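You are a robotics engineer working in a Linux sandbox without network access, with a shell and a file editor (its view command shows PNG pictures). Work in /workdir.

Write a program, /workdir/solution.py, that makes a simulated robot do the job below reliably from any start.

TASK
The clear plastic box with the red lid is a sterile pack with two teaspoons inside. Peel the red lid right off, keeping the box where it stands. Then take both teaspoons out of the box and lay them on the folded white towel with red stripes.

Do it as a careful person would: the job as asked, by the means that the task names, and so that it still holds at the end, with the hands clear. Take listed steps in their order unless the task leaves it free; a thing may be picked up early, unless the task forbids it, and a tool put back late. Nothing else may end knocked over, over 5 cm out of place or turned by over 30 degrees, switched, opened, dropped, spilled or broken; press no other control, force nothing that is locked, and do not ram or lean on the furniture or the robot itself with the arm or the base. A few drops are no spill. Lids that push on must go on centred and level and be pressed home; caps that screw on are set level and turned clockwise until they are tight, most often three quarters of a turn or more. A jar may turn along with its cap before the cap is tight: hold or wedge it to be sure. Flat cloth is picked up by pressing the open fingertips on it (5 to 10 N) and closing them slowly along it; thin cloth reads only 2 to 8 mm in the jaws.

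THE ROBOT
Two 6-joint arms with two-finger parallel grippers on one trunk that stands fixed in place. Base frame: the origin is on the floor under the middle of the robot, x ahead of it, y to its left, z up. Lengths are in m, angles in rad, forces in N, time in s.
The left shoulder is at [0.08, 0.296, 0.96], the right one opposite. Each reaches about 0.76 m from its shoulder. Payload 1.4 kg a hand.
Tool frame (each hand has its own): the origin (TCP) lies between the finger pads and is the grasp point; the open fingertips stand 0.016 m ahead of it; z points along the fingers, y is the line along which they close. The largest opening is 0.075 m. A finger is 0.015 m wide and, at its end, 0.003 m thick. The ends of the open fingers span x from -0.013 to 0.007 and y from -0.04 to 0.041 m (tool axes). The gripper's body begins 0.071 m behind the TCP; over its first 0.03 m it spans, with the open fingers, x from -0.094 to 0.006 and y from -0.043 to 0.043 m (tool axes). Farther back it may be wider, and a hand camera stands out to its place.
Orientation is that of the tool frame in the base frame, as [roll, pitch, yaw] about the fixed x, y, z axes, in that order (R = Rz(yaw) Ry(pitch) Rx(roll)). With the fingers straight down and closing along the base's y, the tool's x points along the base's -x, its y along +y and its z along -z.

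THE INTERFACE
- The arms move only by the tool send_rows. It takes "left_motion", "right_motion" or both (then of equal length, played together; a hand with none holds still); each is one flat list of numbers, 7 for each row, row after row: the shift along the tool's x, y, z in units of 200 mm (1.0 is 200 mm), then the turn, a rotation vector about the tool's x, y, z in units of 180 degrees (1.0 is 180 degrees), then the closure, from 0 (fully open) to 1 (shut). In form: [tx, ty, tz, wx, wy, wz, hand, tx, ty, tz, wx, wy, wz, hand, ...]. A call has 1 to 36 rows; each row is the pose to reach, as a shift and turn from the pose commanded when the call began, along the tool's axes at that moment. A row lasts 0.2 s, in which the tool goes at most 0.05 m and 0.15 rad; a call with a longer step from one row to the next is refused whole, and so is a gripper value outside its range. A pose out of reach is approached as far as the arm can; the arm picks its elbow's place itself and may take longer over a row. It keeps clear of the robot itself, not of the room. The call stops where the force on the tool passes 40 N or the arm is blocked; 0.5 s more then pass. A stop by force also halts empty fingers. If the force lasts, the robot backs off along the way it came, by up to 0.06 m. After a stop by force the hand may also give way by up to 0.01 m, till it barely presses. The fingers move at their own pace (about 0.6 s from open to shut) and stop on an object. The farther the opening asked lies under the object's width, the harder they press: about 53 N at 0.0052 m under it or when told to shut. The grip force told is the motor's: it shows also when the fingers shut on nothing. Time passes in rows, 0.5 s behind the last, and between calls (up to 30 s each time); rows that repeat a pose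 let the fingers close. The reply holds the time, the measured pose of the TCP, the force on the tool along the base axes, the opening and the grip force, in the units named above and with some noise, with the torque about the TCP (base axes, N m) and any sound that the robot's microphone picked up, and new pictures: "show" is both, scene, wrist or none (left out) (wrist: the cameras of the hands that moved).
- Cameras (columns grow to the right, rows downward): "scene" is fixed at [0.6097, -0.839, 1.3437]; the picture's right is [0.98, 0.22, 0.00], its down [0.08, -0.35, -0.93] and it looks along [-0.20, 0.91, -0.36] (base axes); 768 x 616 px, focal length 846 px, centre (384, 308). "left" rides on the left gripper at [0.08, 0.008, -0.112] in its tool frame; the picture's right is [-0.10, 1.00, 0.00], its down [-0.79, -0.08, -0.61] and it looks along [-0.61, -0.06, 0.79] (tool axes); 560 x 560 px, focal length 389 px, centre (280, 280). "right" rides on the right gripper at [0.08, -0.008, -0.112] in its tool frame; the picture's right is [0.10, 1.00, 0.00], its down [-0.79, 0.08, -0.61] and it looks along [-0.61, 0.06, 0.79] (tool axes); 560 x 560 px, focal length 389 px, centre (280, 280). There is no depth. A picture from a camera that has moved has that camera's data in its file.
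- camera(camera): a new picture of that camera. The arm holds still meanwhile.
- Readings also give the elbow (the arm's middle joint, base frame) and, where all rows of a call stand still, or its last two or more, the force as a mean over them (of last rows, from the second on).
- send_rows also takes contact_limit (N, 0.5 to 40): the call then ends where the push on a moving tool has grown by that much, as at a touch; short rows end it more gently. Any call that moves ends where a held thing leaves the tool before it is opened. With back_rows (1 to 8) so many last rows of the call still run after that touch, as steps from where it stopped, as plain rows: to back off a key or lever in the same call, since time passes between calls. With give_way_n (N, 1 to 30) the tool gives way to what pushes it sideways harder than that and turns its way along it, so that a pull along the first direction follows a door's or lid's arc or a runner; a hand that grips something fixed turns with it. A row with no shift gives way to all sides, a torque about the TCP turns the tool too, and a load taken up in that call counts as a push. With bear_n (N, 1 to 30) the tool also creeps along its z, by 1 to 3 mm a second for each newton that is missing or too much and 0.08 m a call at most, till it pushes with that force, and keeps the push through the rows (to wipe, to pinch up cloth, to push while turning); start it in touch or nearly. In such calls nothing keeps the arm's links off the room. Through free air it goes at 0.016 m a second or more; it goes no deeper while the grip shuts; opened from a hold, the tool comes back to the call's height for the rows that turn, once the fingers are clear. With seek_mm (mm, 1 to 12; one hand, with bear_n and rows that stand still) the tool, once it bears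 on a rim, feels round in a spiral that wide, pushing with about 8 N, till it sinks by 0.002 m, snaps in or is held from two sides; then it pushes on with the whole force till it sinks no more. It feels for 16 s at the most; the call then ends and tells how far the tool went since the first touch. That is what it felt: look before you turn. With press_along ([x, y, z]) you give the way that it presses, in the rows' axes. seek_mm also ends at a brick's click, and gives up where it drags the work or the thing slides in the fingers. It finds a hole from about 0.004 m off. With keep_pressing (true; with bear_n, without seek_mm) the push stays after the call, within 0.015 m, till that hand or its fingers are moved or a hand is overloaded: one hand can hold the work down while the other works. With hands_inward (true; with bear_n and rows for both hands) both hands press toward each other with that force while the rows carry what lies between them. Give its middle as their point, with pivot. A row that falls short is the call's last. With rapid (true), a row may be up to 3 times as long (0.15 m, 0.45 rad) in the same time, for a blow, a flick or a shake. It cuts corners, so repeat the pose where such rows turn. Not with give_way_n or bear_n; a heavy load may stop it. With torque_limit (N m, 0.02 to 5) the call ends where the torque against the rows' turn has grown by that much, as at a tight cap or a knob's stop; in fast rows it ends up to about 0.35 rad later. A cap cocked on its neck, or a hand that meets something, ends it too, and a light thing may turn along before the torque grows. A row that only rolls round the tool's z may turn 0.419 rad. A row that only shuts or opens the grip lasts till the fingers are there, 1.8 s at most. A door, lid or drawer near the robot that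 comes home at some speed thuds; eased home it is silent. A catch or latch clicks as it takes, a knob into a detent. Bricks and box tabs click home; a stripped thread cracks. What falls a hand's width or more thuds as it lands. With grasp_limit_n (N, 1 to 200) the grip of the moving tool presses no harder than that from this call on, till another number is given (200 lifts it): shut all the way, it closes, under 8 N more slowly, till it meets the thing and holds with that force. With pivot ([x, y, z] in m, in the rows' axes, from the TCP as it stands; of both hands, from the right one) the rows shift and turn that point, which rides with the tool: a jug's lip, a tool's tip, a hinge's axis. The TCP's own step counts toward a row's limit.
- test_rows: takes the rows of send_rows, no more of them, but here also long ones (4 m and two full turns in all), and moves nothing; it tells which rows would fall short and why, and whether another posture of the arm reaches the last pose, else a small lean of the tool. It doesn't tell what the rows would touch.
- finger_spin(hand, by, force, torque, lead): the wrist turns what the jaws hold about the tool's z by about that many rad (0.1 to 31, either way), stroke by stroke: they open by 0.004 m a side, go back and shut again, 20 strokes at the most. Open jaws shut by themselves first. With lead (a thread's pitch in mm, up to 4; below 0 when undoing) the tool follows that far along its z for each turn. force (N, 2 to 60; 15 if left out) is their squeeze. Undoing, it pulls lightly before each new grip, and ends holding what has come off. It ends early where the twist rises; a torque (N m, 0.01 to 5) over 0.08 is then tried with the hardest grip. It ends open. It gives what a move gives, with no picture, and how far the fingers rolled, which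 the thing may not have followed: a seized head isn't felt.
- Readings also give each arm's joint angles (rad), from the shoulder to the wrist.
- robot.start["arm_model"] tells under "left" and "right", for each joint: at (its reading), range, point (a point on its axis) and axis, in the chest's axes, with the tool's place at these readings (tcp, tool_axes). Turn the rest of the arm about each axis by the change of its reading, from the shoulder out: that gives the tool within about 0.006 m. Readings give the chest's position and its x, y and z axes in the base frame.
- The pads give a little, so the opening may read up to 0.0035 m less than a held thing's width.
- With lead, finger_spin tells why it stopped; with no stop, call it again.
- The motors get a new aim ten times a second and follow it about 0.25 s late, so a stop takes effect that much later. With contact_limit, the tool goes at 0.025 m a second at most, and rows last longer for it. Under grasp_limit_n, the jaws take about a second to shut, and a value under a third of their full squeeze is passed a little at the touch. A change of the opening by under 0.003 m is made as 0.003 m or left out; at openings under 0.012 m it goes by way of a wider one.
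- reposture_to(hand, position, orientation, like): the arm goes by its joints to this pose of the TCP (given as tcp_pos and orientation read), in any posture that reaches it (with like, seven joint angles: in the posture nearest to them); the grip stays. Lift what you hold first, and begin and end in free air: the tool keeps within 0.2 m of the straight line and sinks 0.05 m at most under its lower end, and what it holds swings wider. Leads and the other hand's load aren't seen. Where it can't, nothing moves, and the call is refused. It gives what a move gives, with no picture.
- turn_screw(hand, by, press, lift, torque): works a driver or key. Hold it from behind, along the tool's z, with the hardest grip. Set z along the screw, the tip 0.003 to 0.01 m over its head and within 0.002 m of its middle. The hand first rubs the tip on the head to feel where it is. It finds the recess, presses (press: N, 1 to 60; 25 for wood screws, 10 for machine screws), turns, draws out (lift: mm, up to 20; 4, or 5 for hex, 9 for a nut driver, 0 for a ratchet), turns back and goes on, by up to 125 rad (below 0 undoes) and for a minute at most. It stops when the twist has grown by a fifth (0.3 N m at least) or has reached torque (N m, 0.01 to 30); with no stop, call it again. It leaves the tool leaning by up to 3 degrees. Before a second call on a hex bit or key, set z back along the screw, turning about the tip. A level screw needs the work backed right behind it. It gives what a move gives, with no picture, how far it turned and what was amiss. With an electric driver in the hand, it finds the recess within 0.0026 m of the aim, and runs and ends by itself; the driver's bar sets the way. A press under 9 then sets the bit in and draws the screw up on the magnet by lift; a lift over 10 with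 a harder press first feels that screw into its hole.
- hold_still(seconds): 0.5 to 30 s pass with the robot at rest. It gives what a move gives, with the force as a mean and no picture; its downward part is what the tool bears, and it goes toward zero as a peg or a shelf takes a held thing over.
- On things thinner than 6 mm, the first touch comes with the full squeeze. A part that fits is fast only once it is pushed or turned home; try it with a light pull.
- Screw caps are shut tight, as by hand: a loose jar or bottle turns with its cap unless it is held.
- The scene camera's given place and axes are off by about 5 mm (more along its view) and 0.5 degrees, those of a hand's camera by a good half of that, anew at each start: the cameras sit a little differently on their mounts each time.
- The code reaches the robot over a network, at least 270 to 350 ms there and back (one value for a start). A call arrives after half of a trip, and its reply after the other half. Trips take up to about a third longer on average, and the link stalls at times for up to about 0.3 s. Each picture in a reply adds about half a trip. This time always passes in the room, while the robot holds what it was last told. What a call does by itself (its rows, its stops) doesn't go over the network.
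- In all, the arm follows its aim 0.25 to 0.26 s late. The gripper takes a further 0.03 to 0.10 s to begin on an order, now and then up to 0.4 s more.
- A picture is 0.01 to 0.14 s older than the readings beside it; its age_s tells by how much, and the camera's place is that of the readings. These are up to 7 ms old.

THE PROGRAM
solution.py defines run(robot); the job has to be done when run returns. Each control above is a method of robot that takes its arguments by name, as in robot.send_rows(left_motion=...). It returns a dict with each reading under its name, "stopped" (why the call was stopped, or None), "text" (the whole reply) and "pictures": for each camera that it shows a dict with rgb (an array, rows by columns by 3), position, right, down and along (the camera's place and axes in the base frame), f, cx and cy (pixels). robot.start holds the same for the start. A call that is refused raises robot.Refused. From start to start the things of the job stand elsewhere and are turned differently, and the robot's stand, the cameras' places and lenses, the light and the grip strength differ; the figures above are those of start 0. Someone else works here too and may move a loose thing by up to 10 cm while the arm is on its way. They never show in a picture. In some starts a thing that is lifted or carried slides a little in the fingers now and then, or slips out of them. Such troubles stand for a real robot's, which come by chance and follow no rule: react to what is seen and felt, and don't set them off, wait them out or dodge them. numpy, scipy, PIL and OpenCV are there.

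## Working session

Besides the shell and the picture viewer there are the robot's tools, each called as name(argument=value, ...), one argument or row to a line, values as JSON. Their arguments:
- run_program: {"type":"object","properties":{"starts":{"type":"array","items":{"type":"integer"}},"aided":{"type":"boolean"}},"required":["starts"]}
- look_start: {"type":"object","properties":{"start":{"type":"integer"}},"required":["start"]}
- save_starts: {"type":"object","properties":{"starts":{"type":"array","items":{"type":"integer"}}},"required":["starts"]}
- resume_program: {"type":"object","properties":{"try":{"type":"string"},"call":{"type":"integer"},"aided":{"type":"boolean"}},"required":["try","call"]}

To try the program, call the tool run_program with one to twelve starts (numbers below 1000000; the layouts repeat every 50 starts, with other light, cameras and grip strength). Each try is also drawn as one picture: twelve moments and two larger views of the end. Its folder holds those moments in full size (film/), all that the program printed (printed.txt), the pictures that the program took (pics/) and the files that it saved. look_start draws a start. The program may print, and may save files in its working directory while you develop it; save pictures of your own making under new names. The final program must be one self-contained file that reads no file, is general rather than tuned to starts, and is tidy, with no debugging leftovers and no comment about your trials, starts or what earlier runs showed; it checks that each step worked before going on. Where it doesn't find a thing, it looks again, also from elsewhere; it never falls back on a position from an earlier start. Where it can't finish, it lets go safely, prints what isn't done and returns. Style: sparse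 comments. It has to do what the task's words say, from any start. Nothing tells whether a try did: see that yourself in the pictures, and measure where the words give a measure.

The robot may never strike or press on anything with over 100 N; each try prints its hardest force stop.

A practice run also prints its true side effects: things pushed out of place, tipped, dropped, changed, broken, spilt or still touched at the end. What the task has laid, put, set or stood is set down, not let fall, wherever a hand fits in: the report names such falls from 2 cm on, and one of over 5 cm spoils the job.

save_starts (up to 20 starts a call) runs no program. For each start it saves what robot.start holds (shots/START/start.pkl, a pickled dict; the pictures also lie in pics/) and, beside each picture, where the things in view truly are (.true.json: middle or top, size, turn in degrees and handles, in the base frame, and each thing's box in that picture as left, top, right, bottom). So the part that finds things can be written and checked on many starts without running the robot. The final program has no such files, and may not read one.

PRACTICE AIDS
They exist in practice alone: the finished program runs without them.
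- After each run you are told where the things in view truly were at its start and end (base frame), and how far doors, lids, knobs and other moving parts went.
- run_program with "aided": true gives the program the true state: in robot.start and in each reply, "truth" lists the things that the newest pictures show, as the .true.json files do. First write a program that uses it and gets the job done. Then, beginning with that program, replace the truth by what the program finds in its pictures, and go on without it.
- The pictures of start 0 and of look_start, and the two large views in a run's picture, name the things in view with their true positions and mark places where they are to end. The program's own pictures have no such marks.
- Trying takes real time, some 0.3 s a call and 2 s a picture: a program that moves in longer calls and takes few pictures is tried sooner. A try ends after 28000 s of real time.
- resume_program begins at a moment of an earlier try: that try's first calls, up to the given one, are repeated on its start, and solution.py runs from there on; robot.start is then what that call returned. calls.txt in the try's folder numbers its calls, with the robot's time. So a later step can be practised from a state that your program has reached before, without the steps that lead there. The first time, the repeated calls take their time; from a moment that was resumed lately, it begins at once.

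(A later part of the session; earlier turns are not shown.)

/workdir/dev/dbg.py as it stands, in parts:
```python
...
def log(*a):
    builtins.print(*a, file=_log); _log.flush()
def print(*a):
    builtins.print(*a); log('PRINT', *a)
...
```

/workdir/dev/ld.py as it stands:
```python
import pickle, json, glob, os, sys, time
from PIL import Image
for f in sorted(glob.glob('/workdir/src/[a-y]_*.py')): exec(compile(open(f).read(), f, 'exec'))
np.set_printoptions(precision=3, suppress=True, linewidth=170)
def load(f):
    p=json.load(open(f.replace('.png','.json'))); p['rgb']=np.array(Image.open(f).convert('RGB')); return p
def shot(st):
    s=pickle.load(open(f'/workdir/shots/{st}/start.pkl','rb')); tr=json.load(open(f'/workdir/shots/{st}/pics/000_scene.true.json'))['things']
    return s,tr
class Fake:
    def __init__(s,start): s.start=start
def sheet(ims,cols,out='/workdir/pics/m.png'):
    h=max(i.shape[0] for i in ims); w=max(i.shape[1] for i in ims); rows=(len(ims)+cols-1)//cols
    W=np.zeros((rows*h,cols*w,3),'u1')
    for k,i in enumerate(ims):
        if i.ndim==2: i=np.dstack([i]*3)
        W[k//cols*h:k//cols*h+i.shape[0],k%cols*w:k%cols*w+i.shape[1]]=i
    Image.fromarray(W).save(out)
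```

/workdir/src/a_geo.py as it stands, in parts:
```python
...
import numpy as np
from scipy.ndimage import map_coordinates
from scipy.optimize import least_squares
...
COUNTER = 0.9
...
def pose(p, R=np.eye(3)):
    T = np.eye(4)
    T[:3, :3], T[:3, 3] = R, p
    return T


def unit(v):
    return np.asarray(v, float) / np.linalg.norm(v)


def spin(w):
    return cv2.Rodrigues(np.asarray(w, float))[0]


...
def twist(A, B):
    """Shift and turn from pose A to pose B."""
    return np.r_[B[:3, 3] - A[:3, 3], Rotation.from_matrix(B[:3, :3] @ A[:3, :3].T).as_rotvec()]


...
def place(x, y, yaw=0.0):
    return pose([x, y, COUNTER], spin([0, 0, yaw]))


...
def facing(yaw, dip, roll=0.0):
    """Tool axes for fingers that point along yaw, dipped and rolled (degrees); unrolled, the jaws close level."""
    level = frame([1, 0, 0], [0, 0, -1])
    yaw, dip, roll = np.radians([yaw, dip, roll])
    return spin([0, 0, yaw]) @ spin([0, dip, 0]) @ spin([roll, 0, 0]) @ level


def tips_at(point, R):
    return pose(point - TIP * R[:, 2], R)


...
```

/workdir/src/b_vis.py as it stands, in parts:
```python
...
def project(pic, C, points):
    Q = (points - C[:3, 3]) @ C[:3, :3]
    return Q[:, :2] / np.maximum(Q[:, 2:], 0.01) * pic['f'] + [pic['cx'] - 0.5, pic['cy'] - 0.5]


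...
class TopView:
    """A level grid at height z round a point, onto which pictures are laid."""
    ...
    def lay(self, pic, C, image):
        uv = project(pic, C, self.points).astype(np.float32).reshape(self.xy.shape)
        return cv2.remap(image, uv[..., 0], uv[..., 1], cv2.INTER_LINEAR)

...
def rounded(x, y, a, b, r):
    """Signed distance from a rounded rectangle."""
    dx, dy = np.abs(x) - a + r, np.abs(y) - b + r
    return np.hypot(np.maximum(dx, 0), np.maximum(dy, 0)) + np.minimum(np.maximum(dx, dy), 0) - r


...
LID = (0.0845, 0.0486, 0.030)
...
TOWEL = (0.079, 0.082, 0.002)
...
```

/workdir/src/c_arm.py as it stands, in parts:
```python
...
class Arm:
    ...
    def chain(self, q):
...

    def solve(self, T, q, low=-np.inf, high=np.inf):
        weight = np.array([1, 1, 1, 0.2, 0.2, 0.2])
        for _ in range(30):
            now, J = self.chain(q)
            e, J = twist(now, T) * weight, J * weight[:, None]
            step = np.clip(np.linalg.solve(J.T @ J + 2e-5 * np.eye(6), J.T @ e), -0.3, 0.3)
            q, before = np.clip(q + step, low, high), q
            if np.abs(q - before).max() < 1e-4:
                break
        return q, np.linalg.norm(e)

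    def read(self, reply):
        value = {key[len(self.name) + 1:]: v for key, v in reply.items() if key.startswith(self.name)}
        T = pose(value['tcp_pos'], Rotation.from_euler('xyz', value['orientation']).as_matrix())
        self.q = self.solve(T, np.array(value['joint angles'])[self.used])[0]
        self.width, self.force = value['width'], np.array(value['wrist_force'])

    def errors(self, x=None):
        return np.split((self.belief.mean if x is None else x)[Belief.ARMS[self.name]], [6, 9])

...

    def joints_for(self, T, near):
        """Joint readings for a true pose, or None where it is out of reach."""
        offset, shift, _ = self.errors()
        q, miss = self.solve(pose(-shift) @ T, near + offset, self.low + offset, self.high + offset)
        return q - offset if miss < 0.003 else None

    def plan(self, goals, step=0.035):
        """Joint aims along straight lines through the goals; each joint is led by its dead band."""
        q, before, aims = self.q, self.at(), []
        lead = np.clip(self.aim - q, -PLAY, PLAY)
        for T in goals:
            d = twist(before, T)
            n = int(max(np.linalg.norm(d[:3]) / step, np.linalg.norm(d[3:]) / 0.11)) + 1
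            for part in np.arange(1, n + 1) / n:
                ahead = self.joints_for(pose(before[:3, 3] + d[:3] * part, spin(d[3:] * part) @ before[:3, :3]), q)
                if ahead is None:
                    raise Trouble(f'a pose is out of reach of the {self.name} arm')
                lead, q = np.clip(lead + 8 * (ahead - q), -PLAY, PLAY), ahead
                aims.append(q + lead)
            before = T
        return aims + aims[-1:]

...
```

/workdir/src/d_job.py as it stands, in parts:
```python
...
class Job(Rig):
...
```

View /workdir/pics/m.png

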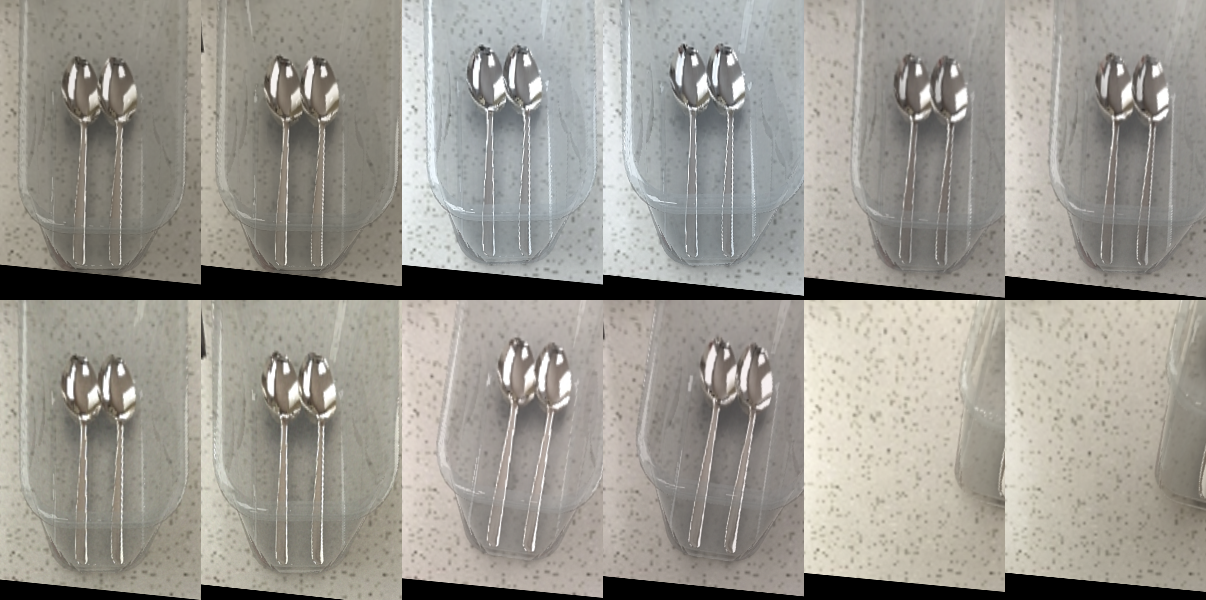

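View /workdir/pics/m2.png

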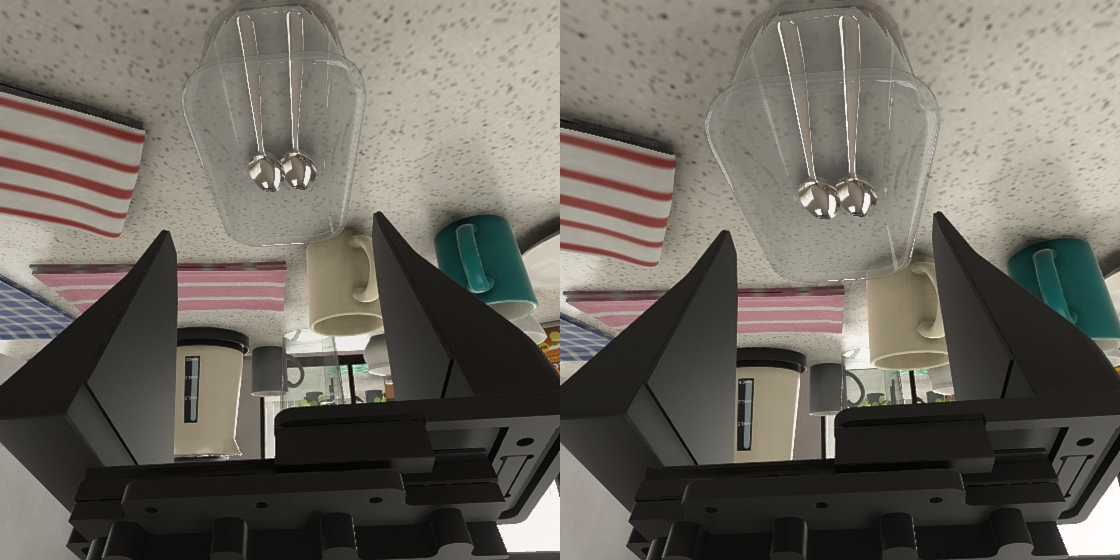

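```bash
cd /workdir && cat > dev/s2.py <<'EOF'
exec(open('/workdir/dev/ld.py').read())
def dataset(pattern):
    out=[]
    for f in sorted(glob.glob(pattern)):
        if not os.path.exists(f+'/state.pkl'): continue
        st=pickle.load(open(f+'/state.pkl','rb'))
        for k,p in enumerate(st['pics'] or []):
            tr=p['truth'] or []
            lid=[t for t in tr if t['name']=='lid']; 
            sp=[t for t in tr if t['name']=='teaspoon' and t['centre'][2]>0.85]
            if p['name']=='scene' or k<12: continue
            p['spoons']=sp; p['id']=f"{f.split('/')[-1]}:{k}"
            out.append(p)
    return out
if __name__=='__main__':
    D=dataset('runs/024_*')+dataset('runs/025_start13')+dataset('runs/025_start5')
    ims=[]
    for p in D:
        if p['why'] in('look_from',) or p['width'][0]<0.012 or p['name']!='left': continue
        if p['at'][0][2,3]<1.0: continue
        print(p['id'],p['why'],p['width'],[(t['centre'],t['yaw'],t['tilt']) for t in p['spoons']])
        ims.append(p['pic']['rgb'][:290,80:480])
    sheet(ims,3)
EOF
python3 dev/s2.py
```

```text
024_start3:19 spoon [0.018, 0.0745] [([0.552, 0.14, 0.911], 0.0, 18), ([0.461, -0.21, 0.924], -51.0, 0)]
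024_start3:28 spoon [0.018, 0.0745] [([0.485, -0.174, 0.924], -50.0, 5), ([0.461, -0.21, 0.924], -51.0, 0)]
024_start9:19 spoon [0.0177, 0.0748] [([0.502, 0.19, 0.911], 2.0, 18), ([0.444, -0.113, 0.924], -43.0, 18)]
024_start9:28 spoon [0.0177, 0.0748] [([0.477, -0.08, 0.924], -43.0, 18), ([0.447, -0.116, 0.924], -43.0, 18)]
025_start13:19 spoon [0.018, 0.0747] [([0.551, 0.141, 0.912], 1.0, 38), ([0.489, 0.055, 0.907], 18.0, 5)]
025_start13:28 spoon [0.0177, 0.0747] [([0.581, -0.028, 0.924], -34.0, 5), ([0.489, 0.055, 0.907], 18.0, 5)]
025_start5:19 spoon [0.0182, 0.0747] [([0.432, -0.229, 0.924], -29.0, 5), ([0.514, 0.117, 0.911], 10.0, 13)]
025_start5:28 spoon [0.018, 0.0747] [([0.434, -0.23, 0.924], -29.0, 0), ([0.511, 0.124, 0.911], 6.0, 13)]
```

View /workdir/pics/m.png

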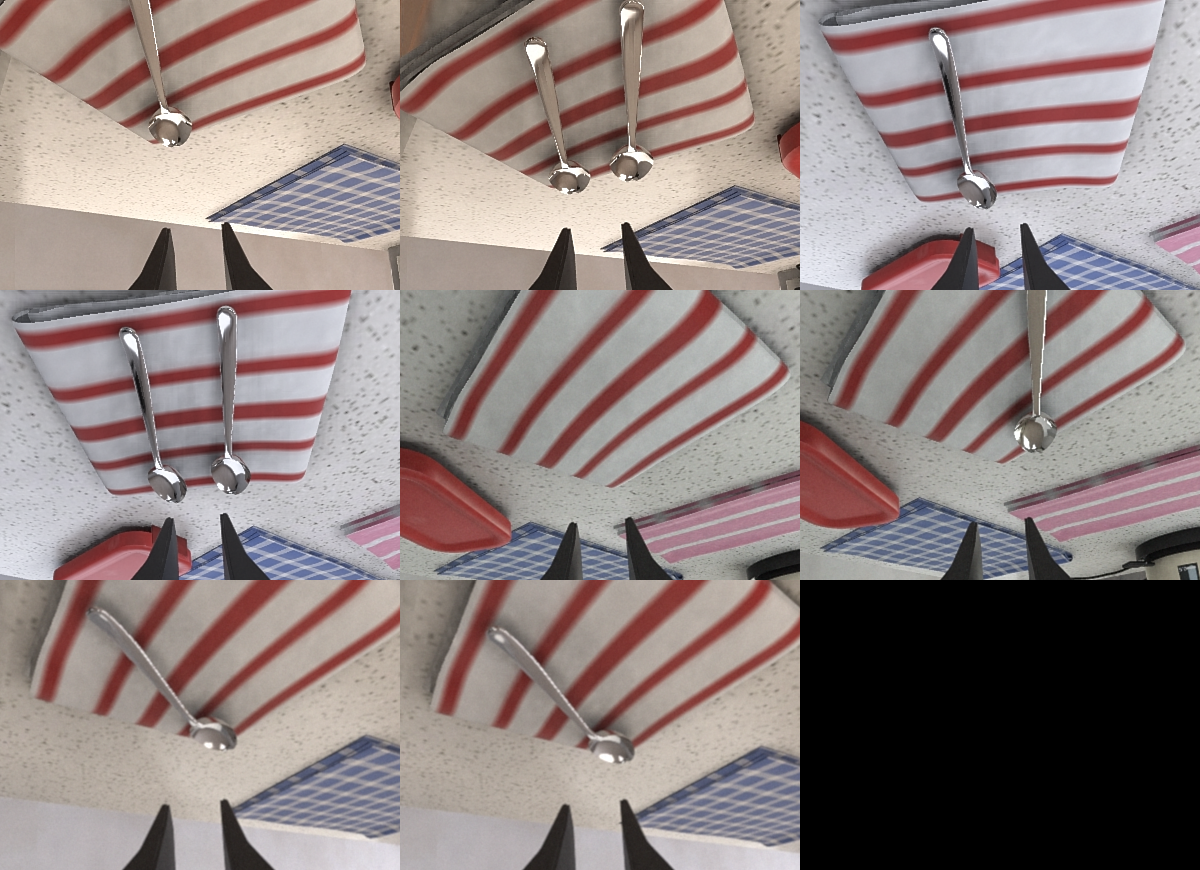

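```bash
cd /workdir && cat > src/bb_spoon.py <<'EOF'


# The spoons: the handle runs along -x from the bowl

BOWL_AT, HANDLE_END = 0.047, -0.07


def spoon_model():
    """Points of the bowl's rim and the handle's two edges, each with a neighbour along the edge; the bowl's inside."""
    def rim(t, scale=1.0):
        return np.column_stack([BOWL_AT + 0.0225 * scale * np.cos(t), 0.0135 * scale * np.sin(t), 0.008 - 0.002 * np.cos(t)])

    def edge(x, side):
        knots = [HANDLE_END, -0.055, -0.02, 0.01, 0.022]
        return np.column_stack([x, side * np.interp(x, knots, [0.0038, 0.004, 0.0031, 0.0023, 0.0023]),
                                np.interp(x, knots, [0.002, 0.004, 0.01, 0.0135, 0.013])])

    t, x = (np.arange(16) + 0.5) * np.pi / 8, np.linspace(-0.066, 0.018, 16)
    outline, ahead = (np.vstack([rim(t + d), edge(x + d / 10, 1), edge(x + d / 10, -1)]) for d in (0, 0.02))
    return outline, ahead, np.vstack([rim(t[::2], 0.75), rim(t[1::4], 0.35)])


class Glints:
    """A picture's edges, kept as complex numbers whose angle is twice that of the edge's normal."""

    def __init__(self, pic, C):
        self.pic, self.C = pic, C
        rgb = cv2.GaussianBlur(pic['rgb'].astype(np.float32), (0, 0), 0.6)
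        light = np.log(rgb[..., 0] + 20)
        g = (cv2.Sobel(light, -1, 1, 0) + 1j * cv2.Sobel(light, -1, 0, 1)) / 8
        dark = cv2.morphologyEx((rgb.max(2) < 55).astype(np.uint8), cv2.MORPH_OPEN, np.ones((7, 7)))
        coloured = cv2.medianBlur((rgb[..., 2] > 1.22 * rgb[..., 0]).astype(np.uint8), 5)
        g *= cv2.dilate(dark | coloured, np.ones((9, 9))) == 0
        self.level = level = 2.0 * np.median(np.abs(g[:200]))
        edges = g * g / (np.abs(g) ** 2 + level ** 2 + 1e-6)
        self.edges = gaussian_filter(edges.real, 1.0) + 1j * gaussian_filter(edges.imag, 1.0)
        self.contrast = gaussian_filter(np.abs(g) / (np.abs(g) + 2 * level + 1e-6), 1.5)

    def pixels(self, points):
        return project(self.pic, self.C, points.reshape(-1, 3)).reshape(*points.shape[:-1], 2)

    def at(self, image, uv):
        u, v = np.moveaxis(np.clip(np.round(uv), -1, np.array(image.shape[::-1])).astype(int), -1, 0)
        return np.pad(image, (0, 1))[v, u]

    def parts(self, places, floor):
        """How well spoons that lie at these places (x, y, yaw) fit: rim, both handle edges, and the bowl's glints."""
        outline, ahead, inside = (self.pixels(lying(places, floor, P)) for P in spoon_model())
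        along = (ahead - outline) @ [1, 1j]
        fit = -(self.at(self.edges, outline) * np.conj(along / np.abs(along)) ** 2).real
        return np.column_stack([fit.reshape(-1, 3, 16).mean(2), self.at(self.contrast, inside).mean(1)])

    def score(self, places, floor):
        return np.prod(np.maximum(self.parts(places, floor) + [0.15, 0, 0, -0.25], 0), 1) ** 0.25


def lying(places, floor, P):
    """Where a spoon's own points are when it lies at each of the places, borne at both ends by the floor."""
    along = np.column_stack([np.cos(places[:, 2]), np.sin(places[:, 2])])
    bowl, end = (floor(places[:, :2] + x * along) for x in (BOWL_AT, HANDLE_END))
    xy = places[:, None, :2] + P[:, :1] * along[:, None] + P[:, 1:2] * (along[:, None, ::-1] * [-1, 1])
    return np.dstack([xy, P[:, 2] + end[:, None] + np.outer(bowl - end, (P[:, 0] - HANDLE_END) / (BOWL_AT - HANDLE_END))])


def spot_spoons(pic, C, floor, middle, half):
    """The best places (score, x, y, yaw) for spoons whose bowls lie in a square round a point."""
    glints, view, found = Glints(pic, C), TopView(middle, (half, half), 0.0, 0.003), []
    view.points[:, 2] = floor(view.points[:, :2]) + 0.008
    bowls = gaussian_filter(view.lay(pic, C, glints.contrast.astype(np.float32)), 2.5)
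    peaks = np.argwhere((bowls == cv2.dilate(bowls, np.ones((7, 7)))) & (bowls > 0.3))
    for j, i in sorted(peaks, key=lambda peak: -bowls[tuple(peak)])[:12]:
        best = np.r_[view.xy[j, i], 0.0]
        for reach, turns in ((0.01, np.arange(-180, 180, 2)), (0.004, np.arange(-4, 5)), (0.0012, np.arange(-3, 4) / 3)):
            steps = np.linspace(-reach, reach, 9)
            tries = best + np.stack(np.meshgrid(steps, steps, np.radians(turns)), -1).reshape(-1, 3)
            places = tries - BOWL_AT * np.column_stack([np.cos(tries[:, 2]), np.sin(tries[:, 2]), 0 * tries[:, 2]])
            scores = glints.score(places, floor)
            best = tries[scores.argmax()]
        found.append((scores.max(), *places[scores.argmax()]))
    return sorted(found, reverse=True), glints
EOF
sed -i 's/^from scipy.ndimage import map_coordinates/from scipy.ndimage import gaussian_filter, map_coordinates/' src/a_geo.py
cat > dev/s3.py <<'EOF'
exec(open('/workdir/dev/s2.py').read().split("if __name__")[0])
def floor_for(p):
    tr={t['name']:t for t in p['truth']}
    def floor(xy):
        z=np.full(len(xy),COUNTER)
        for name,shape,h in (('food box',(0.08,0.044,0.02),0.004),('folded tea towel',TOWEL,0.017),('lid',LID,0.027)):
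            if name in tr:
                T=place(*tr[name]['centre'][:2],np.radians(tr[name]['yaw'])); l=(xy-T[:2,3])@T[:2,:2]
                z[rounded(l[:,0],l[:,1],*shape)<0]=COUNTER+h
        return z
    return floor
def visible(p,t):
    P=lying(np.array([[*t['centre'][:2],np.radians(t['yaw'])]]),floor_for(p),spoon_model()[0])[0]
    uv=project(p['pic'],p['C'],P); return ((uv>0).all(1)&(uv[:,0]<560)&(uv[:,1]<235)).mean()
def evaluate(D,draw=True):
    ims=[]
    for p in D:
        C=p['C']; ray=C[:3,:3]@unit([0,-0.45,1]); mid=(C[:3,3]+ray*(0.91-C[2,3])/ray[2])[:2]
        t0=time.time(); f,g=spot_spoons(p['pic'],C,floor_for(p),mid,0.17); dt=time.time()-t0
        s=f"{p['id']} lv{g.level:.3f}"; used=set()
        for t in p['spoons']:
            v=visible(p,t)
            m=[k for k,c in enumerate(f) if abs((np.degrees(c[3])-t['yaw']+180)%360-180)<15 and np.linalg.norm(np.array(c[1:3])-t['centre'][:2])<0.022 and abs((np.array(c[1:3])-t['centre'][:2])@[-np.sin(c[3]),np.cos(c[3])])<0.011]
            used|=set(m)
            if m:
                c=f[m[0]]; d=(np.array(c[1:3])-t['centre'][:2])@spin([0,0,c[3]])[:2,:2]*1000
                s+=f" | v{v:.1f} {c[0]:.2f} {np.round(g.parts(np.array([c[1:]]),floor_for(p))[0]*100).astype(int)} d={d[0]:.0f},{d[1]:.0f},{(np.degrees(c[3])-t['yaw']+180)%360-180:.0f}"
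            elif v>0.5: s+=f" | v{v:.1f} MISSED"
        fp=[c for k,c in enumerate(f) if k not in used]
        if fp: s+=f" | F {fp[0][0]:.2f} {np.round(g.parts(np.array([fp[0][1:]]),floor_for(p))[0]*100).astype(int)}"
        print(s)
        im=p['pic']['rgb'].copy()
        for k,c in enumerate(f[:4]):
            if c[0]<0.2: continue
            for u,v in project(p['pic'],C,lying(np.array([c[1:]]),floor_for(p),spoon_model()[0])[0]): cv2.circle(im,(int(round(u)),int(round(v))),1,(0,255,0) if k in used else (255,0,255),-1)
        ims.append(im[:270,100:460])
    print('time',dt)
    if draw: sheet(ims,4)
if __name__=='__main__':
    D=dataset('runs/024_*')+dataset('runs/025_start13')+dataset('runs/025_start5')
    D=[p for p in D if p['name']=='left' and p['width'][0]>0.012 and p['at'][0][2,3]>1.0]
    D+=[p for r in (0,6,10,2) for p in dataset(f'runs/031_start{r}') if p['why']=='look_from' and p['name']=='left'][::2]
    evaluate(D)
EOF
python3 dev/s3.py
```

```text
Traceback (most recent call last):
  File "/workdir/dev/s3.py", line 43, in <module>
    evaluate(D)
    ~~~~~~~~^^^
  File "/workdir/dev/s3.py", line 19, in evaluate
    t0=time.time(); f,g=spot_spoons(p['pic'],C,floor_for(p),mid,0.17); dt=time.time()-t0
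                        ^^^^^^^^^^^
NameError: name 'spot_spoons' is not defined
```

View /workdir/pics/m.png

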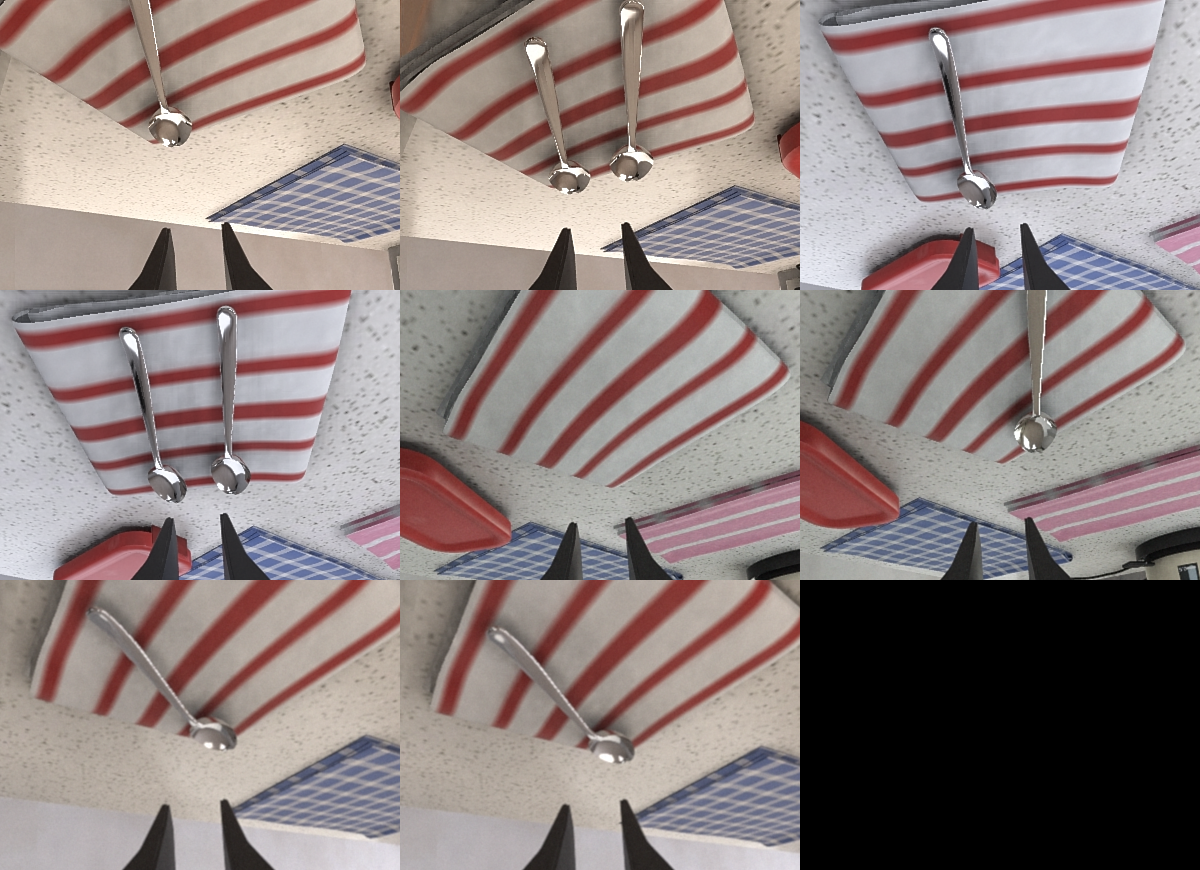

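```bash
cd /workdir && mv src/d_job.py src/e_job.py && mv src/c_arm.py src/d_arm.py && mv src/bb_spoon.py src/c_spoon.py && python3 dev/s3.py
```

```text
024_start3:13 lv0.024 | v0.9 MISSED | v0.9 0.46 [29 50 68 55] d=4,-0,-3 | F 0.53 [42 68 64 57]
024_start3:19 lv0.020 | v0.7 MISSED | F 0.46 [16 76 64 54]
024_start3:22 lv0.020 | v1.0 0.48 [28 52 76 56] d=5,-1,-3 | F 0.57 [42 71 77 59]
024_start3:28 lv0.026 | v0.9 MISSED | v1.0 0.38 [19 49 42 55] d=9,-2,-2 | F 0.42 [18 53 52 59]
024_start9:13 lv0.021 | v1.0 0.48 [31 47 71 61] d=5,-1,-4 | v1.0 MISSED | F 0.35 [10 61 53 44]
024_start9:19 lv0.021 | v1.0 0.44 [30 52 65 50] d=4,0,-2 | F 0.45 [14 59 75 56]
024_start9:22 lv0.020 | v1.0 0.49 [31 56 70 59] d=-1,1,-1 | F 0.36 [28 45 33 51]
024_start9:28 lv0.025 | v1.0 0.40 [14 62 62 48] d=3,-2,-3 | v1.0 0.42 [20 55 64 50] d=3,-1,-3 | F 0.45 [16 58 77 53]
025_start13:13 lv0.025 | v1.0 0.47 [37 50 61 55] d=1,8,-2 | v1.0 MISSED | F 0.37 [ 8 63 67 44]
025_start13:19 lv0.023 | F 0.52 [44 67 77 50]
025_start13:22 lv0.025 | v1.0 0.38 [34 36 56 45] d=6,8,-4 | v0.6 MISSED | F 0.38 [ 9 63 72 44]
025_start13:28 lv0.025 | v0.9 0.43 [44 58 44 47] d=10,2,1 | F 0.55 [50 67 74 53]
025_start5:13 lv0.022 | v1.0 MISSED | v1.0 0.50 [40 53 73 55] d=1,-7,-3 | F 0.47 [32 64 61 52]
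025_start5:19 lv0.019 | v1.0 MISSED | F 0.50 [23 64 77 58]
025_start5:22 lv0.020 | v1.0 0.32 [23 27 36 52] d=4,-5,3 | F 0.51 [35 67 64 56]
025_start5:28 lv0.020 | v1.0 MISSED | F 0.49 [20 70 71 58]
031_start0:13 lv0.022 | v1.0 0.49 [28 48 85 58] d=9,-2,-3 | v1.0 0.46 [30 44 74 56] d=9,-2,-2 | F 0.44 [25 61 60 52]
031_start6:13 lv0.023 | v1.0 0.51 [31 60 70 59] d=12,1,-2 | v1.0 0.49 [34 52 70 58] d=12,1,-3 | F 0.47 [25 52 67 59]
031_start10:13 lv0.023 | v1.0 0.51 [39 55 61 62] d=-2,6,-1 | v1.0 MISSED | F 0.39 [27 75 61 36]
031_start2:13 lv0.020 | v1.0 MISSED | v1.0 0.53 [32 66 82 57] d=-0,-0,-3 | F 0.59 [34 80 77 65]
time 1.4317758083343506
```

View /workdir/pics/m.png

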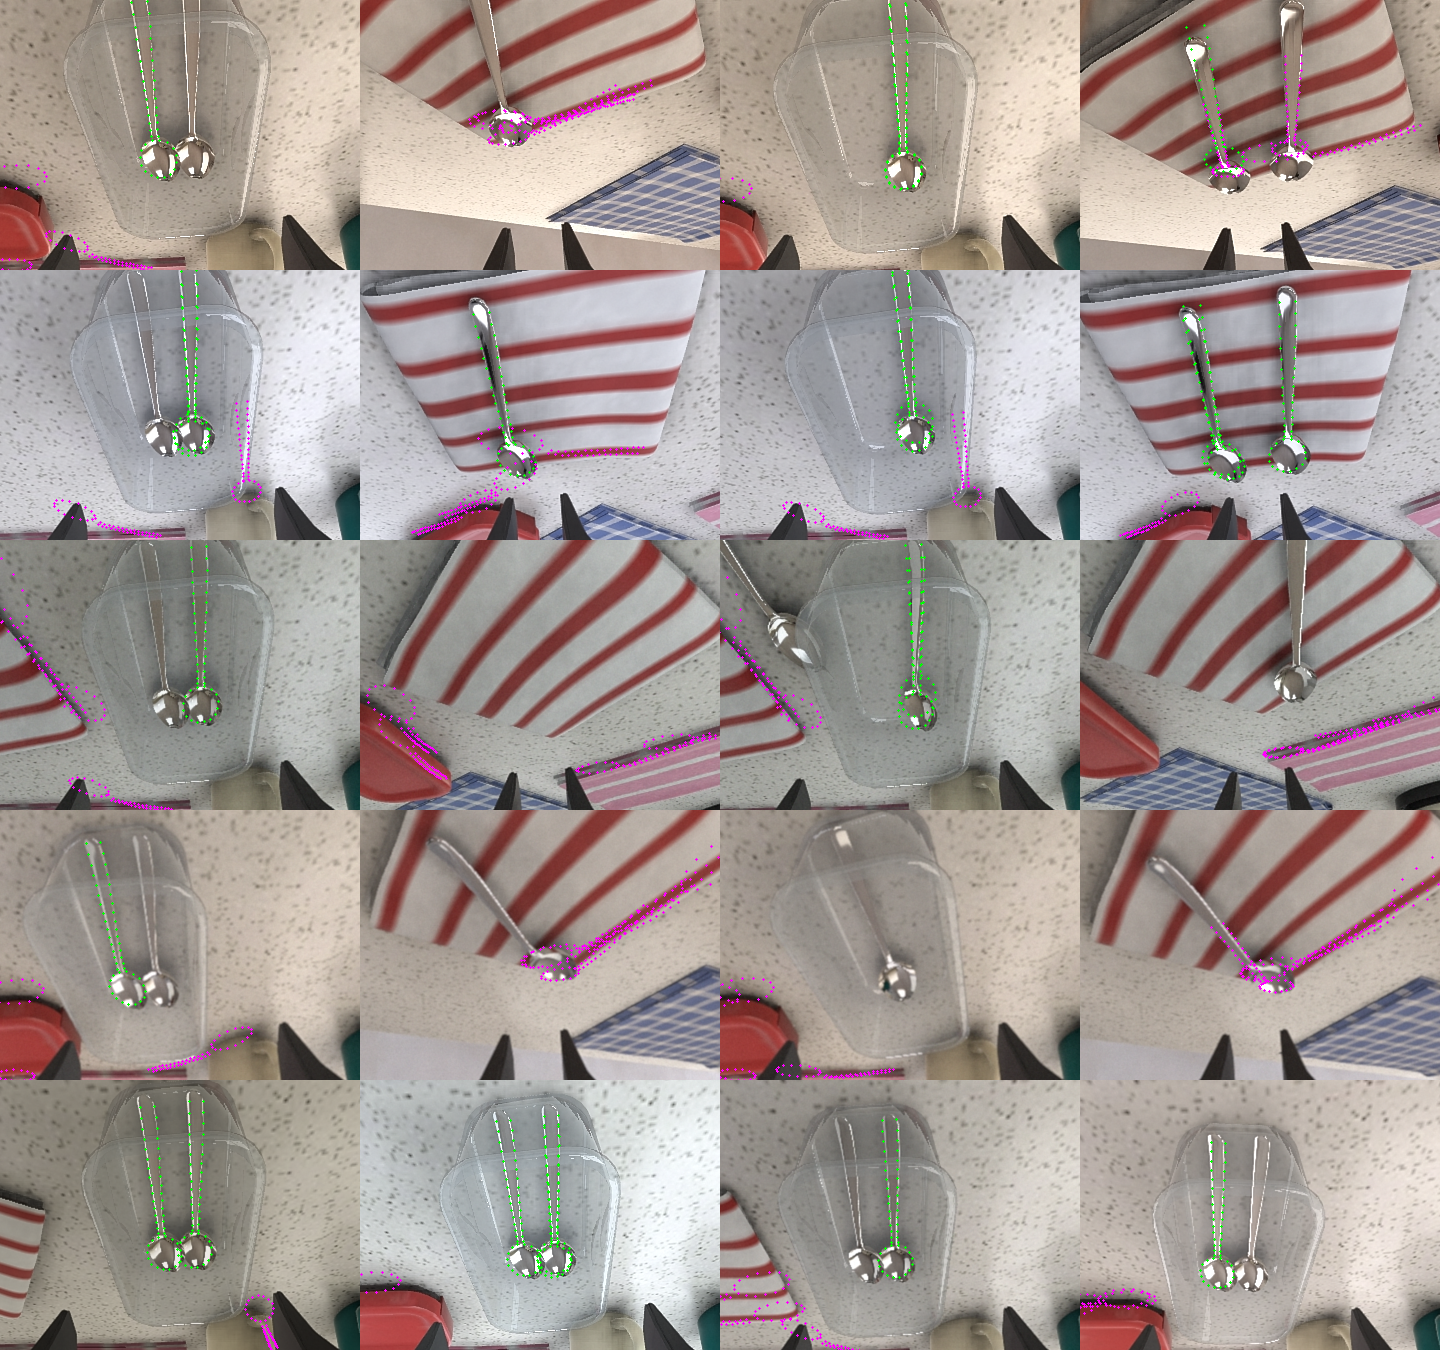

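```bash
cd /workdir && python3 - <<'EOF'
s=open('src/d_arm.py').read()
a=s.index('    def solve('); b=s.index('    def read(')
s=s[:a]+'''    def solve(self, T, q, low=-np.inf, high=np.inf, turn=0.2):
        weight = np.array([1, 1, 1, turn, turn, turn])
        for _ in range(30):
            now, J = self.chain(q)
            e, J = twist(now, T) * weight, J * weight[:, None]
            for _ in range(2):
                step = np.linalg.solve(J.T @ J + 2e-5 * np.eye(6), J.T @ e)
                J = J * ~((q <= low) & (step < 0) | (q >= high) & (step > 0))
            q, before = np.clip(q + np.clip(step, -0.3, 0.3), low, high), q
            if np.abs(q - before).max() < 1e-4:
                break
        return q, np.linalg.norm(e)

'''+s[b:]
s=s.replace('''    def joints_for(self, T, near):
        """Joint readings for a true pose, or None where it is out of reach."""
        offset, shift, _ = self.errors()
        q, miss = self.solve(pose(-shift) @ T, near + offset, self.low + offset, self.high + offset)
        return q - offset if miss < 0.003 else None
''','''    def joints_for(self, T, near, leaning=False):
        """Joint readings for a true pose, or None where it is out of reach; leaning gives up the exact turn."""
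        offset, shift, _ = self.errors()
        for turn, within in ((0.2, 0.003), (0.03, 0.015))[:1 + leaning]:
            q, miss = self.solve(pose(-shift) @ T, near + offset, self.low + offset, self.high + offset, turn)
            if miss < within:
                return q - offset
        return None
''')
s=s.replace("ahead = self.joints_for(pose(before[:3, 3] + d[:3] * part, spin(d[3:] * part) @ before[:3, :3]), q)","ahead = self.joints_for(pose(before[:3, 3] + d[:3] * part, spin(d[3:] * part) @ before[:3, :3]), q, True)")
open('src/d_arm.py','w').write(s)
EOF
python3 - <<'EOF'
exec(open('/workdir/dev/ld.py').read())
s,tr=shot(0); job=Job(Fake(s))
print(job.left.low,job.left.high)
for arm in job.arms:
  print(arm.name, list(range(-135,136,15)))
  for p in [(0.5,0.13),(0.55,0.05),(0.5,-0.03),(0.45,-0.1),(0.55,-0.1),(0.5,-0.2)]:
    row=[]
    for yaw in range(-135,136,15):
        best=0
        for d in range(84,20,-4):
            if arm.joints_for(tips_at(np.array([*p,0.91]),facing(yaw,d)),arm.q) is not None: best=d;break
        row.append(best)
    print(p,row)
EOF
```

```text
[-2.563 -1.516  0.25  -1.516  0.055 -2.039] [2.999 2.039 3.034 1.516 3.087 2.039]
left [-135, -120, -105, -90, -75, -60, -45, -30, -15, 0, 15, 30, 45, 60, 75, 90, 105, 120, 135]
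(0.5, 0.13) [84, 84, 84, 84, 84, 84, 84, 84, 84, 84, 84, 84, 84, 84, 84, 84, 0, 0, 0]
(0.55, 0.05) [0, 0, 0, 52, 60, 64, 68, 68, 68, 64, 64, 56, 28, 0, 0, 0, 0, 0, 0]
(0.5, -0.03) [0, 0, 44, 60, 64, 64, 68, 68, 68, 64, 60, 48, 0, 0, 0, 0, 0, 0, 0]
(0.45, -0.1) [0, 0, 52, 60, 64, 64, 64, 64, 64, 60, 52, 0, 0, 0, 0, 0, 0, 0, 0]
(0.55, -0.1) [0, 0, 0, 32, 44, 48, 48, 48, 48, 40, 28, 0, 0, 0, 0, 0, 0, 0, 0]
(0.5, -0.2) [0, 0, 0, 32, 40, 44, 44, 40, 36, 24, 0, 0, 0, 0, 0, 0, 0, 0, 0]
right [-135, -120, -105, -90, -75, -60, -45, -30, -15, 0, 15, 30, 45, 60, 75, 90, 105, 120, 135]
(0.5, 0.13) [0, 0, 0, 0, 0, 0, 0, 0, 28, 44, 48, 52, 52, 52, 48, 44, 24, 0, 0]
(0.55, 0.05) [0, 0, 0, 0, 0, 0, 0, 0, 44, 52, 56, 56, 56, 56, 48, 40, 0, 0, 0]
(0.5, -0.03) [0, 0, 0, 0, 0, 0, 52, 68, 72, 72, 72, 72, 72, 72, 72, 68, 60, 0, 0]
(0.45, -0.1) [0, 0, 0, 84, 84, 84, 84, 84, 84, 84, 84, 84, 84, 84, 84, 84, 84, 84, 84]
(0.55, -0.1) [0, 0, 0, 0, 0, 0, 56, 64, 68, 72, 72, 72, 72, 68, 64, 56, 0, 0, 0]
(0.5, -0.2) [0, 0, 84, 84, 84, 84, 84, 84, 84, 84, 84, 84, 84, 84, 84, 84, 84, 84, 0]
```

```bash
cd /workdir && cat > src/c_spoon.py <<'EOF'


# The spoons; a spoon's place is (x, y, yaw), with the bowl ahead

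BOWL_AT, HANDLE_END = 0.047, -0.07


def spoon_model():
    """Six edges of 16 points (rim, handle's sides, their flanks, beyond the ends), points just ahead, inner points."""
    def rim(t, scale=1.0):
        return np.column_stack([BOWL_AT + 0.022 * scale * np.cos(t), 0.0135 * scale * np.sin(t), 0.008 - 0.002 * np.cos(t)])

    def edge(x, side, out=0.0):
        knots = [HANDLE_END, -0.055, -0.02, 0.01, 0.022]
        return np.column_stack([x, side * (out + np.interp(x, knots, [0.0034, 0.0036, 0.0028, 0.0021, 0.0021])),
                                np.interp(x, knots, [0.002, 0.004, 0.01, 0.0135, 0.013])])

    t, x = (np.arange(16) + 0.5) * np.pi / 8, np.linspace(-0.066, 0.018, 16)
    beyond = np.r_[np.linspace(-0.09, -0.076, 8), np.linspace(0.078, 0.092, 8)]
    edges = [np.vstack([rim(t + 10 * d), *(edge(x + d, side, out) for out in (0, 0.005) for side in (1, -1)),
                        edge(beyond + d, (-1) ** np.arange(16)) * [1, 1, 0.3]]) for d in (0, 0.001)]
    return *edges, np.vstack([rim(t[::2], 0.75), rim(t[1::2], 0.4), edge(x, 0)])


SPOON_EDGES, SPOON_AHEAD, SPOON_INSIDE = spoon_model()


def lying(places, floor, P):
    """Where a spoon's own points are when it lies at each of the places, borne at both ends by the floor."""
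    along = np.column_stack([np.cos(places[:, 2]), np.sin(places[:, 2])])
    bowl, end = (floor(places[:, :2] + x * along) for x in (BOWL_AT, HANDLE_END))
    xy = places[:, None, :2] + P[:, :1] * along[:, None] + P[:, 1:2] * (along[:, None, ::-1] * [-1, 1])
    rise = np.outer(bowl - end, (P[:, 0] - HANDLE_END) / (BOWL_AT - HANDLE_END))
    return np.dstack([xy, P[:, 2] + end[:, None] + rise])


class SpoonFinder:
    """Steel is colourless and glints; edges are kept as complex numbers of twice their normal's angle."""

    def __init__(self, pic, C, floor):
        self.pic, self.C, self.floor = pic, C, floor
        rgb = cv2.GaussianBlur(pic['rgb'].astype(np.float32), (0, 0), 0.6) + 20
        light, tint = np.log(rgb[..., 0]), np.log(rgb[..., ::2] / rgb[..., 1:2])
        g = (cv2.Sobel(light, -1, 1, 0) + 1j * cv2.Sobel(light, -1, 0, 1)) / 8
        level = 2 * np.median(np.abs(g[:200])) + 1e-3
        colour = np.abs(tint - np.median(tint[:200], (0, 1))).max(2)
        dark = cv2.morphologyEx((rgb.max(2) < 85).astype(np.uint8), cv2.MORPH_OPEN, np.ones((9, 9)))
        self.plain = np.clip((0.3 - colour) / 0.12, 0, 1) * (1 - dark)
        g *= cv2.dilate(dark, np.ones((7, 7))) == 0
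        edges, strong = (g * g / (np.abs(g) ** 2 + (k * level) ** 2) for k in (1, 3))
        self.edges = gaussian_filter(edges, 0.9)
        strong *= cv2.erode(self.plain, np.ones((3, 3)))
        self.glints = gaussian_filter(np.abs(strong), 3) - 0.7 * np.abs(gaussian_filter(strong, 3))

    def pixels(self, places, P):
        return project(self.pic, self.C, lying(places, self.floor, P).reshape(-1, 3)).reshape(len(places), -1, 2)

    def parts(self, places):
        def sample(image, uv):
            u, v = np.moveaxis(np.clip(np.round(uv), -1, np.array(image.shape[::-1])).astype(int), -1, 0)
            return np.pad(image, (0, 1))[v, u].reshape(len(places), -1, 16)

        edges, ahead, inside = (self.pixels(places, P) for P in (SPOON_EDGES, SPOON_AHEAD, SPOON_INSIDE))
        across = np.exp(-2j * np.angle((ahead - edges) @ [1j, -1])).reshape(len(places), -1, 16)
        return np.column_stack([(sample(self.edges, edges) * across).real.mean(2), sample(self.glints, inside)[:, 0].mean(1),
                                sample(self.plain, inside).mean(2)])

    def score(self, places):
        rim, one, other, flank, other_flank, beyond, glints, bowl, handle = self.parts(places).T
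        clutter = np.maximum(flank + other_flank, 0) / 2 + np.maximum(beyond, 0) / 2
        sides = 0.7 * np.minimum(one, other) + 0.3 * np.maximum(one, other)
        return np.prod(np.maximum([rim + 0.2, sides - clutter, glints * 2], 0), 0) ** (1 / 3) * bowl * handle

    def fit(self, bowl, yaw=0.0, spread=180):
        """The score and place of the best spoon with its bowl near a point."""
        for along, across, turns in (([0], np.arange(-8, 9, 1.3), np.arange(-spread, spread, 1.2)),
                                     (np.arange(-12, 13, 2), np.arange(-2, 3), np.arange(-2, 2.1, 0.5)),
                                     (np.arange(-3, 4), np.arange(-1, 1.1, 0.25), np.arange(-1, 1.1, 0.25))):
            a, b, turn = (grid.ravel() for grid in np.meshgrid(along, across, yaw + np.radians(turns)))
            bowls = bowl @ [1, 1j] + (a + 1j * b) * np.exp(1j * turn) / 1000
            middles = bowls - BOWL_AT * np.exp(1j * turn)
            places = np.column_stack([middles.real, middles.imag, turn])
            scores = self.score(places)
            k = scores.argmax()
            bowl, yaw = np.array([bowls[k].real, bowls[k].imag]), turn[k]
        return scores[k], places[k]

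    def search(self, middle, half):
        """Scores and places of the spoons whose bowls lie in a square round a point, best first."""
        view, fits = TopView(middle, (half, half), 0.0, 0.003), []
        view.points[:, 2] = self.floor(view.points[:, :2]) + 0.008
        bowls = gaussian_filter(view.lay(self.pic, self.C, self.glints.astype(np.float32)), 2.5)
        while len(fits) < 12 and bowls.max() > 0.05:
            xy = view.xy.reshape(-1, 2)[bowls.argmax()]
            fits.append(self.fit(xy))
            bowls[np.linalg.norm(view.xy - xy, axis=2) < 0.017] = 0
        found = []
        for score, spot in sorted(fits, key=lambda fit: -fit[0]):
            if all(np.linalg.norm(bowl_of(spot) - bowl_of(other)) > 0.016 for _, other in found):
                found.append((score, spot))
        return found


def bowl_of(spot):
    return spot[:2] + BOWL_AT * np.array([np.cos(spot[2]), np.sin(spot[2])])
EOF
python3 - <<'EOF'
s=open('/workdir/dev/s3.py').read()
s=s.replace("f,g=spot_spoons(p['pic'],C,floor_for(p),mid,0.17)","g=SpoonFinder(p['pic'],C,floor_for(p)); f=[(a,*b) for a,b in g.search(mid,0.17)]")
s=s.replace(" lv{g.level:.3f}","").replace("g.parts(np.array([c[1:]]),floor_for(p))","g.parts(np.array([c[1:]]))").replace("g.parts(np.array([fp[0][1:]]),floor_for(p))","g.parts(np.array([fp[0][1:]]))")
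s=s.replace("spoon_model()[0]","SPOON_EDGES[:48]").replace("        print(s)","        print(' '.join(s.split()))")
open('/workdir/dev/s3.py','w').write(s)
EOF
python3 dev/s3.py
```

```text
024_start3:13 | v0.9 0.50 [ 29 40 65 -3 5 -6 27 100 100] d=12,-0,-3 | v0.9 0.49 [ 28 50 64 1 7 -1 25 100 100] d=10,-1,-2 | F 0.34 [ 23 35 33 -8 15 11 19 100 100]
024_start3:19 | v0.7 MISSED | F 0.43 [ 19 55 60 -12 -8 24 24 100 100]
024_start3:22 | v1.0 0.54 [ 38 44 70 -2 8 0 28 100 100] d=5,-1,-2 | F 0.36 [ 23 42 41 17 9 -17 20 100 100]
024_start3:28 | v0.9 MISSED | v1.0 MISSED | F 0.49 [ 22 49 48 -23 -18 8 32 100 100]
024_start9:13 | v1.0 0.58 [ 34 50 74 0 1 2 33 100 100] d=4,-2,-3 | v1.0 0.58 [ 45 56 62 0 8 -5 28 100 100] d=-0,-0,-1 | F 0.40 [ 18 42 45 9 8 1 25 100 100]
024_start9:19 | v1.0 0.56 [ 34 57 66 6 -1 -18 29 100 100] d=10,0,-1 | F 0.35 [ 8 23 29 13 -18 -2 31 100 100]
024_start9:22 | v1.0 0.58 [ 41 54 65 -3 13 -6 31 100 100] d=-1,2,-1 | F 0.42 [ 35 33 45 -17 6 17 24 100 100]
024_start9:28 | v1.0 0.48 [ 28 41 47 -12 0 -17 26 100 100] d=10,-2,-2 | v1.0 0.55 [ 36 59 56 6 -10 -23 25 100 100] d=8,-1,-2 | F 0.40 [ 13 32 35 -13 -4 5 32 100 100]
025_start13:13 | v1.0 0.54 [ 39 51 56 7 5 -4 28 100 100] d=1,8,-3 | v1.0 0.47 [ 36 42 44 -6 12 -1 24 100 100] d=2,8,-3 | F 0.37 [ 11 34 40 5 -3 4 26 100 100]
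025_start13:19 | F 0.34 [ 13 61 42 13 -1 8 15 100 100]
025_start13:22 | v1.0 0.47 [ 34 44 64 -2 10 -5 21 100 100] d=6,7,-4 | v0.6 MISSED | F 0.32 [ 13 35 26 12 0 -9 21 100 100]
025_start13:28 | v0.9 0.51 [ 35 51 46 2 -7 -5 26 100 100] d=12,2,1 | F 0.35 [ 16 26 23 5 -21 -1 24 100 100]
025_start5:13 | v1.0 0.59 [ 44 48 70 2 -1 -7 30 100 100] d=4,-8,-3 | v1.0 0.54 [ 40 51 73 6 8 -10 26 100 100] d=0,-7,-3 | F 0.31 [ 2 28 30 -7 11 -5 26 100 100]
025_start5:19 | v1.0 MISSED | F 0.52 [ 42 63 46 -10 -10 11 25 100 100]
025_start5:22 | v1.0 0.43 [ 25 34 39 12 6 -6 33 100 100] d=2,-5,2 | F 0.41 [ 17 41 42 -2 4 10 27 100 100]
025_start5:28 | v1.0 MISSED | F 0.51 [ 32 61 39 -22 -11 12 32 100 100]
031_start0:13 | v1.0 0.57 [ 38 37 72 -6 4 -3 33 100 100] d=14,-2,-3 | v1.0 0.50 [ 33 42 73 0 15 -7 26 100 100] d=8,-2,-1 | F 0.39 [ 22 59 26 -5 4 3 20 100 100]
031_start6:13 | v1.0 0.60 [ 38 57 67 -6 0 -13 31 100 100] d=13,2,-2 | v1.0 0.57 [ 40 49 68 -7 11 -8 30 100 100] d=12,1,-2 | F 0.35 [ 6 60 69 -3 10 16 17 100 100]
031_start10:13 | v1.0 0.59 [ 38 57 57 1 3 -8 33 100 100] d=-2,6,-1 | v1.0 0.58 [ 51 51 54 6 4 -11 30 100 100] d=4,6,-1 | F 0.39 [ 20 55 57 -15 -1 -7 13 100 100]
031_start2:13 | v1.0 0.62 [ 38 58 65 -6 -6 -8 34 100 100] d=4,-0,-3 | v1.0 0.62 [ 40 55 75 -7 1 -6 32 100 100] d=2,-0,-1 | F 0.46 [ 21 61 65 -26 23 22 24 100 100]
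time 1.4047307968139648
```

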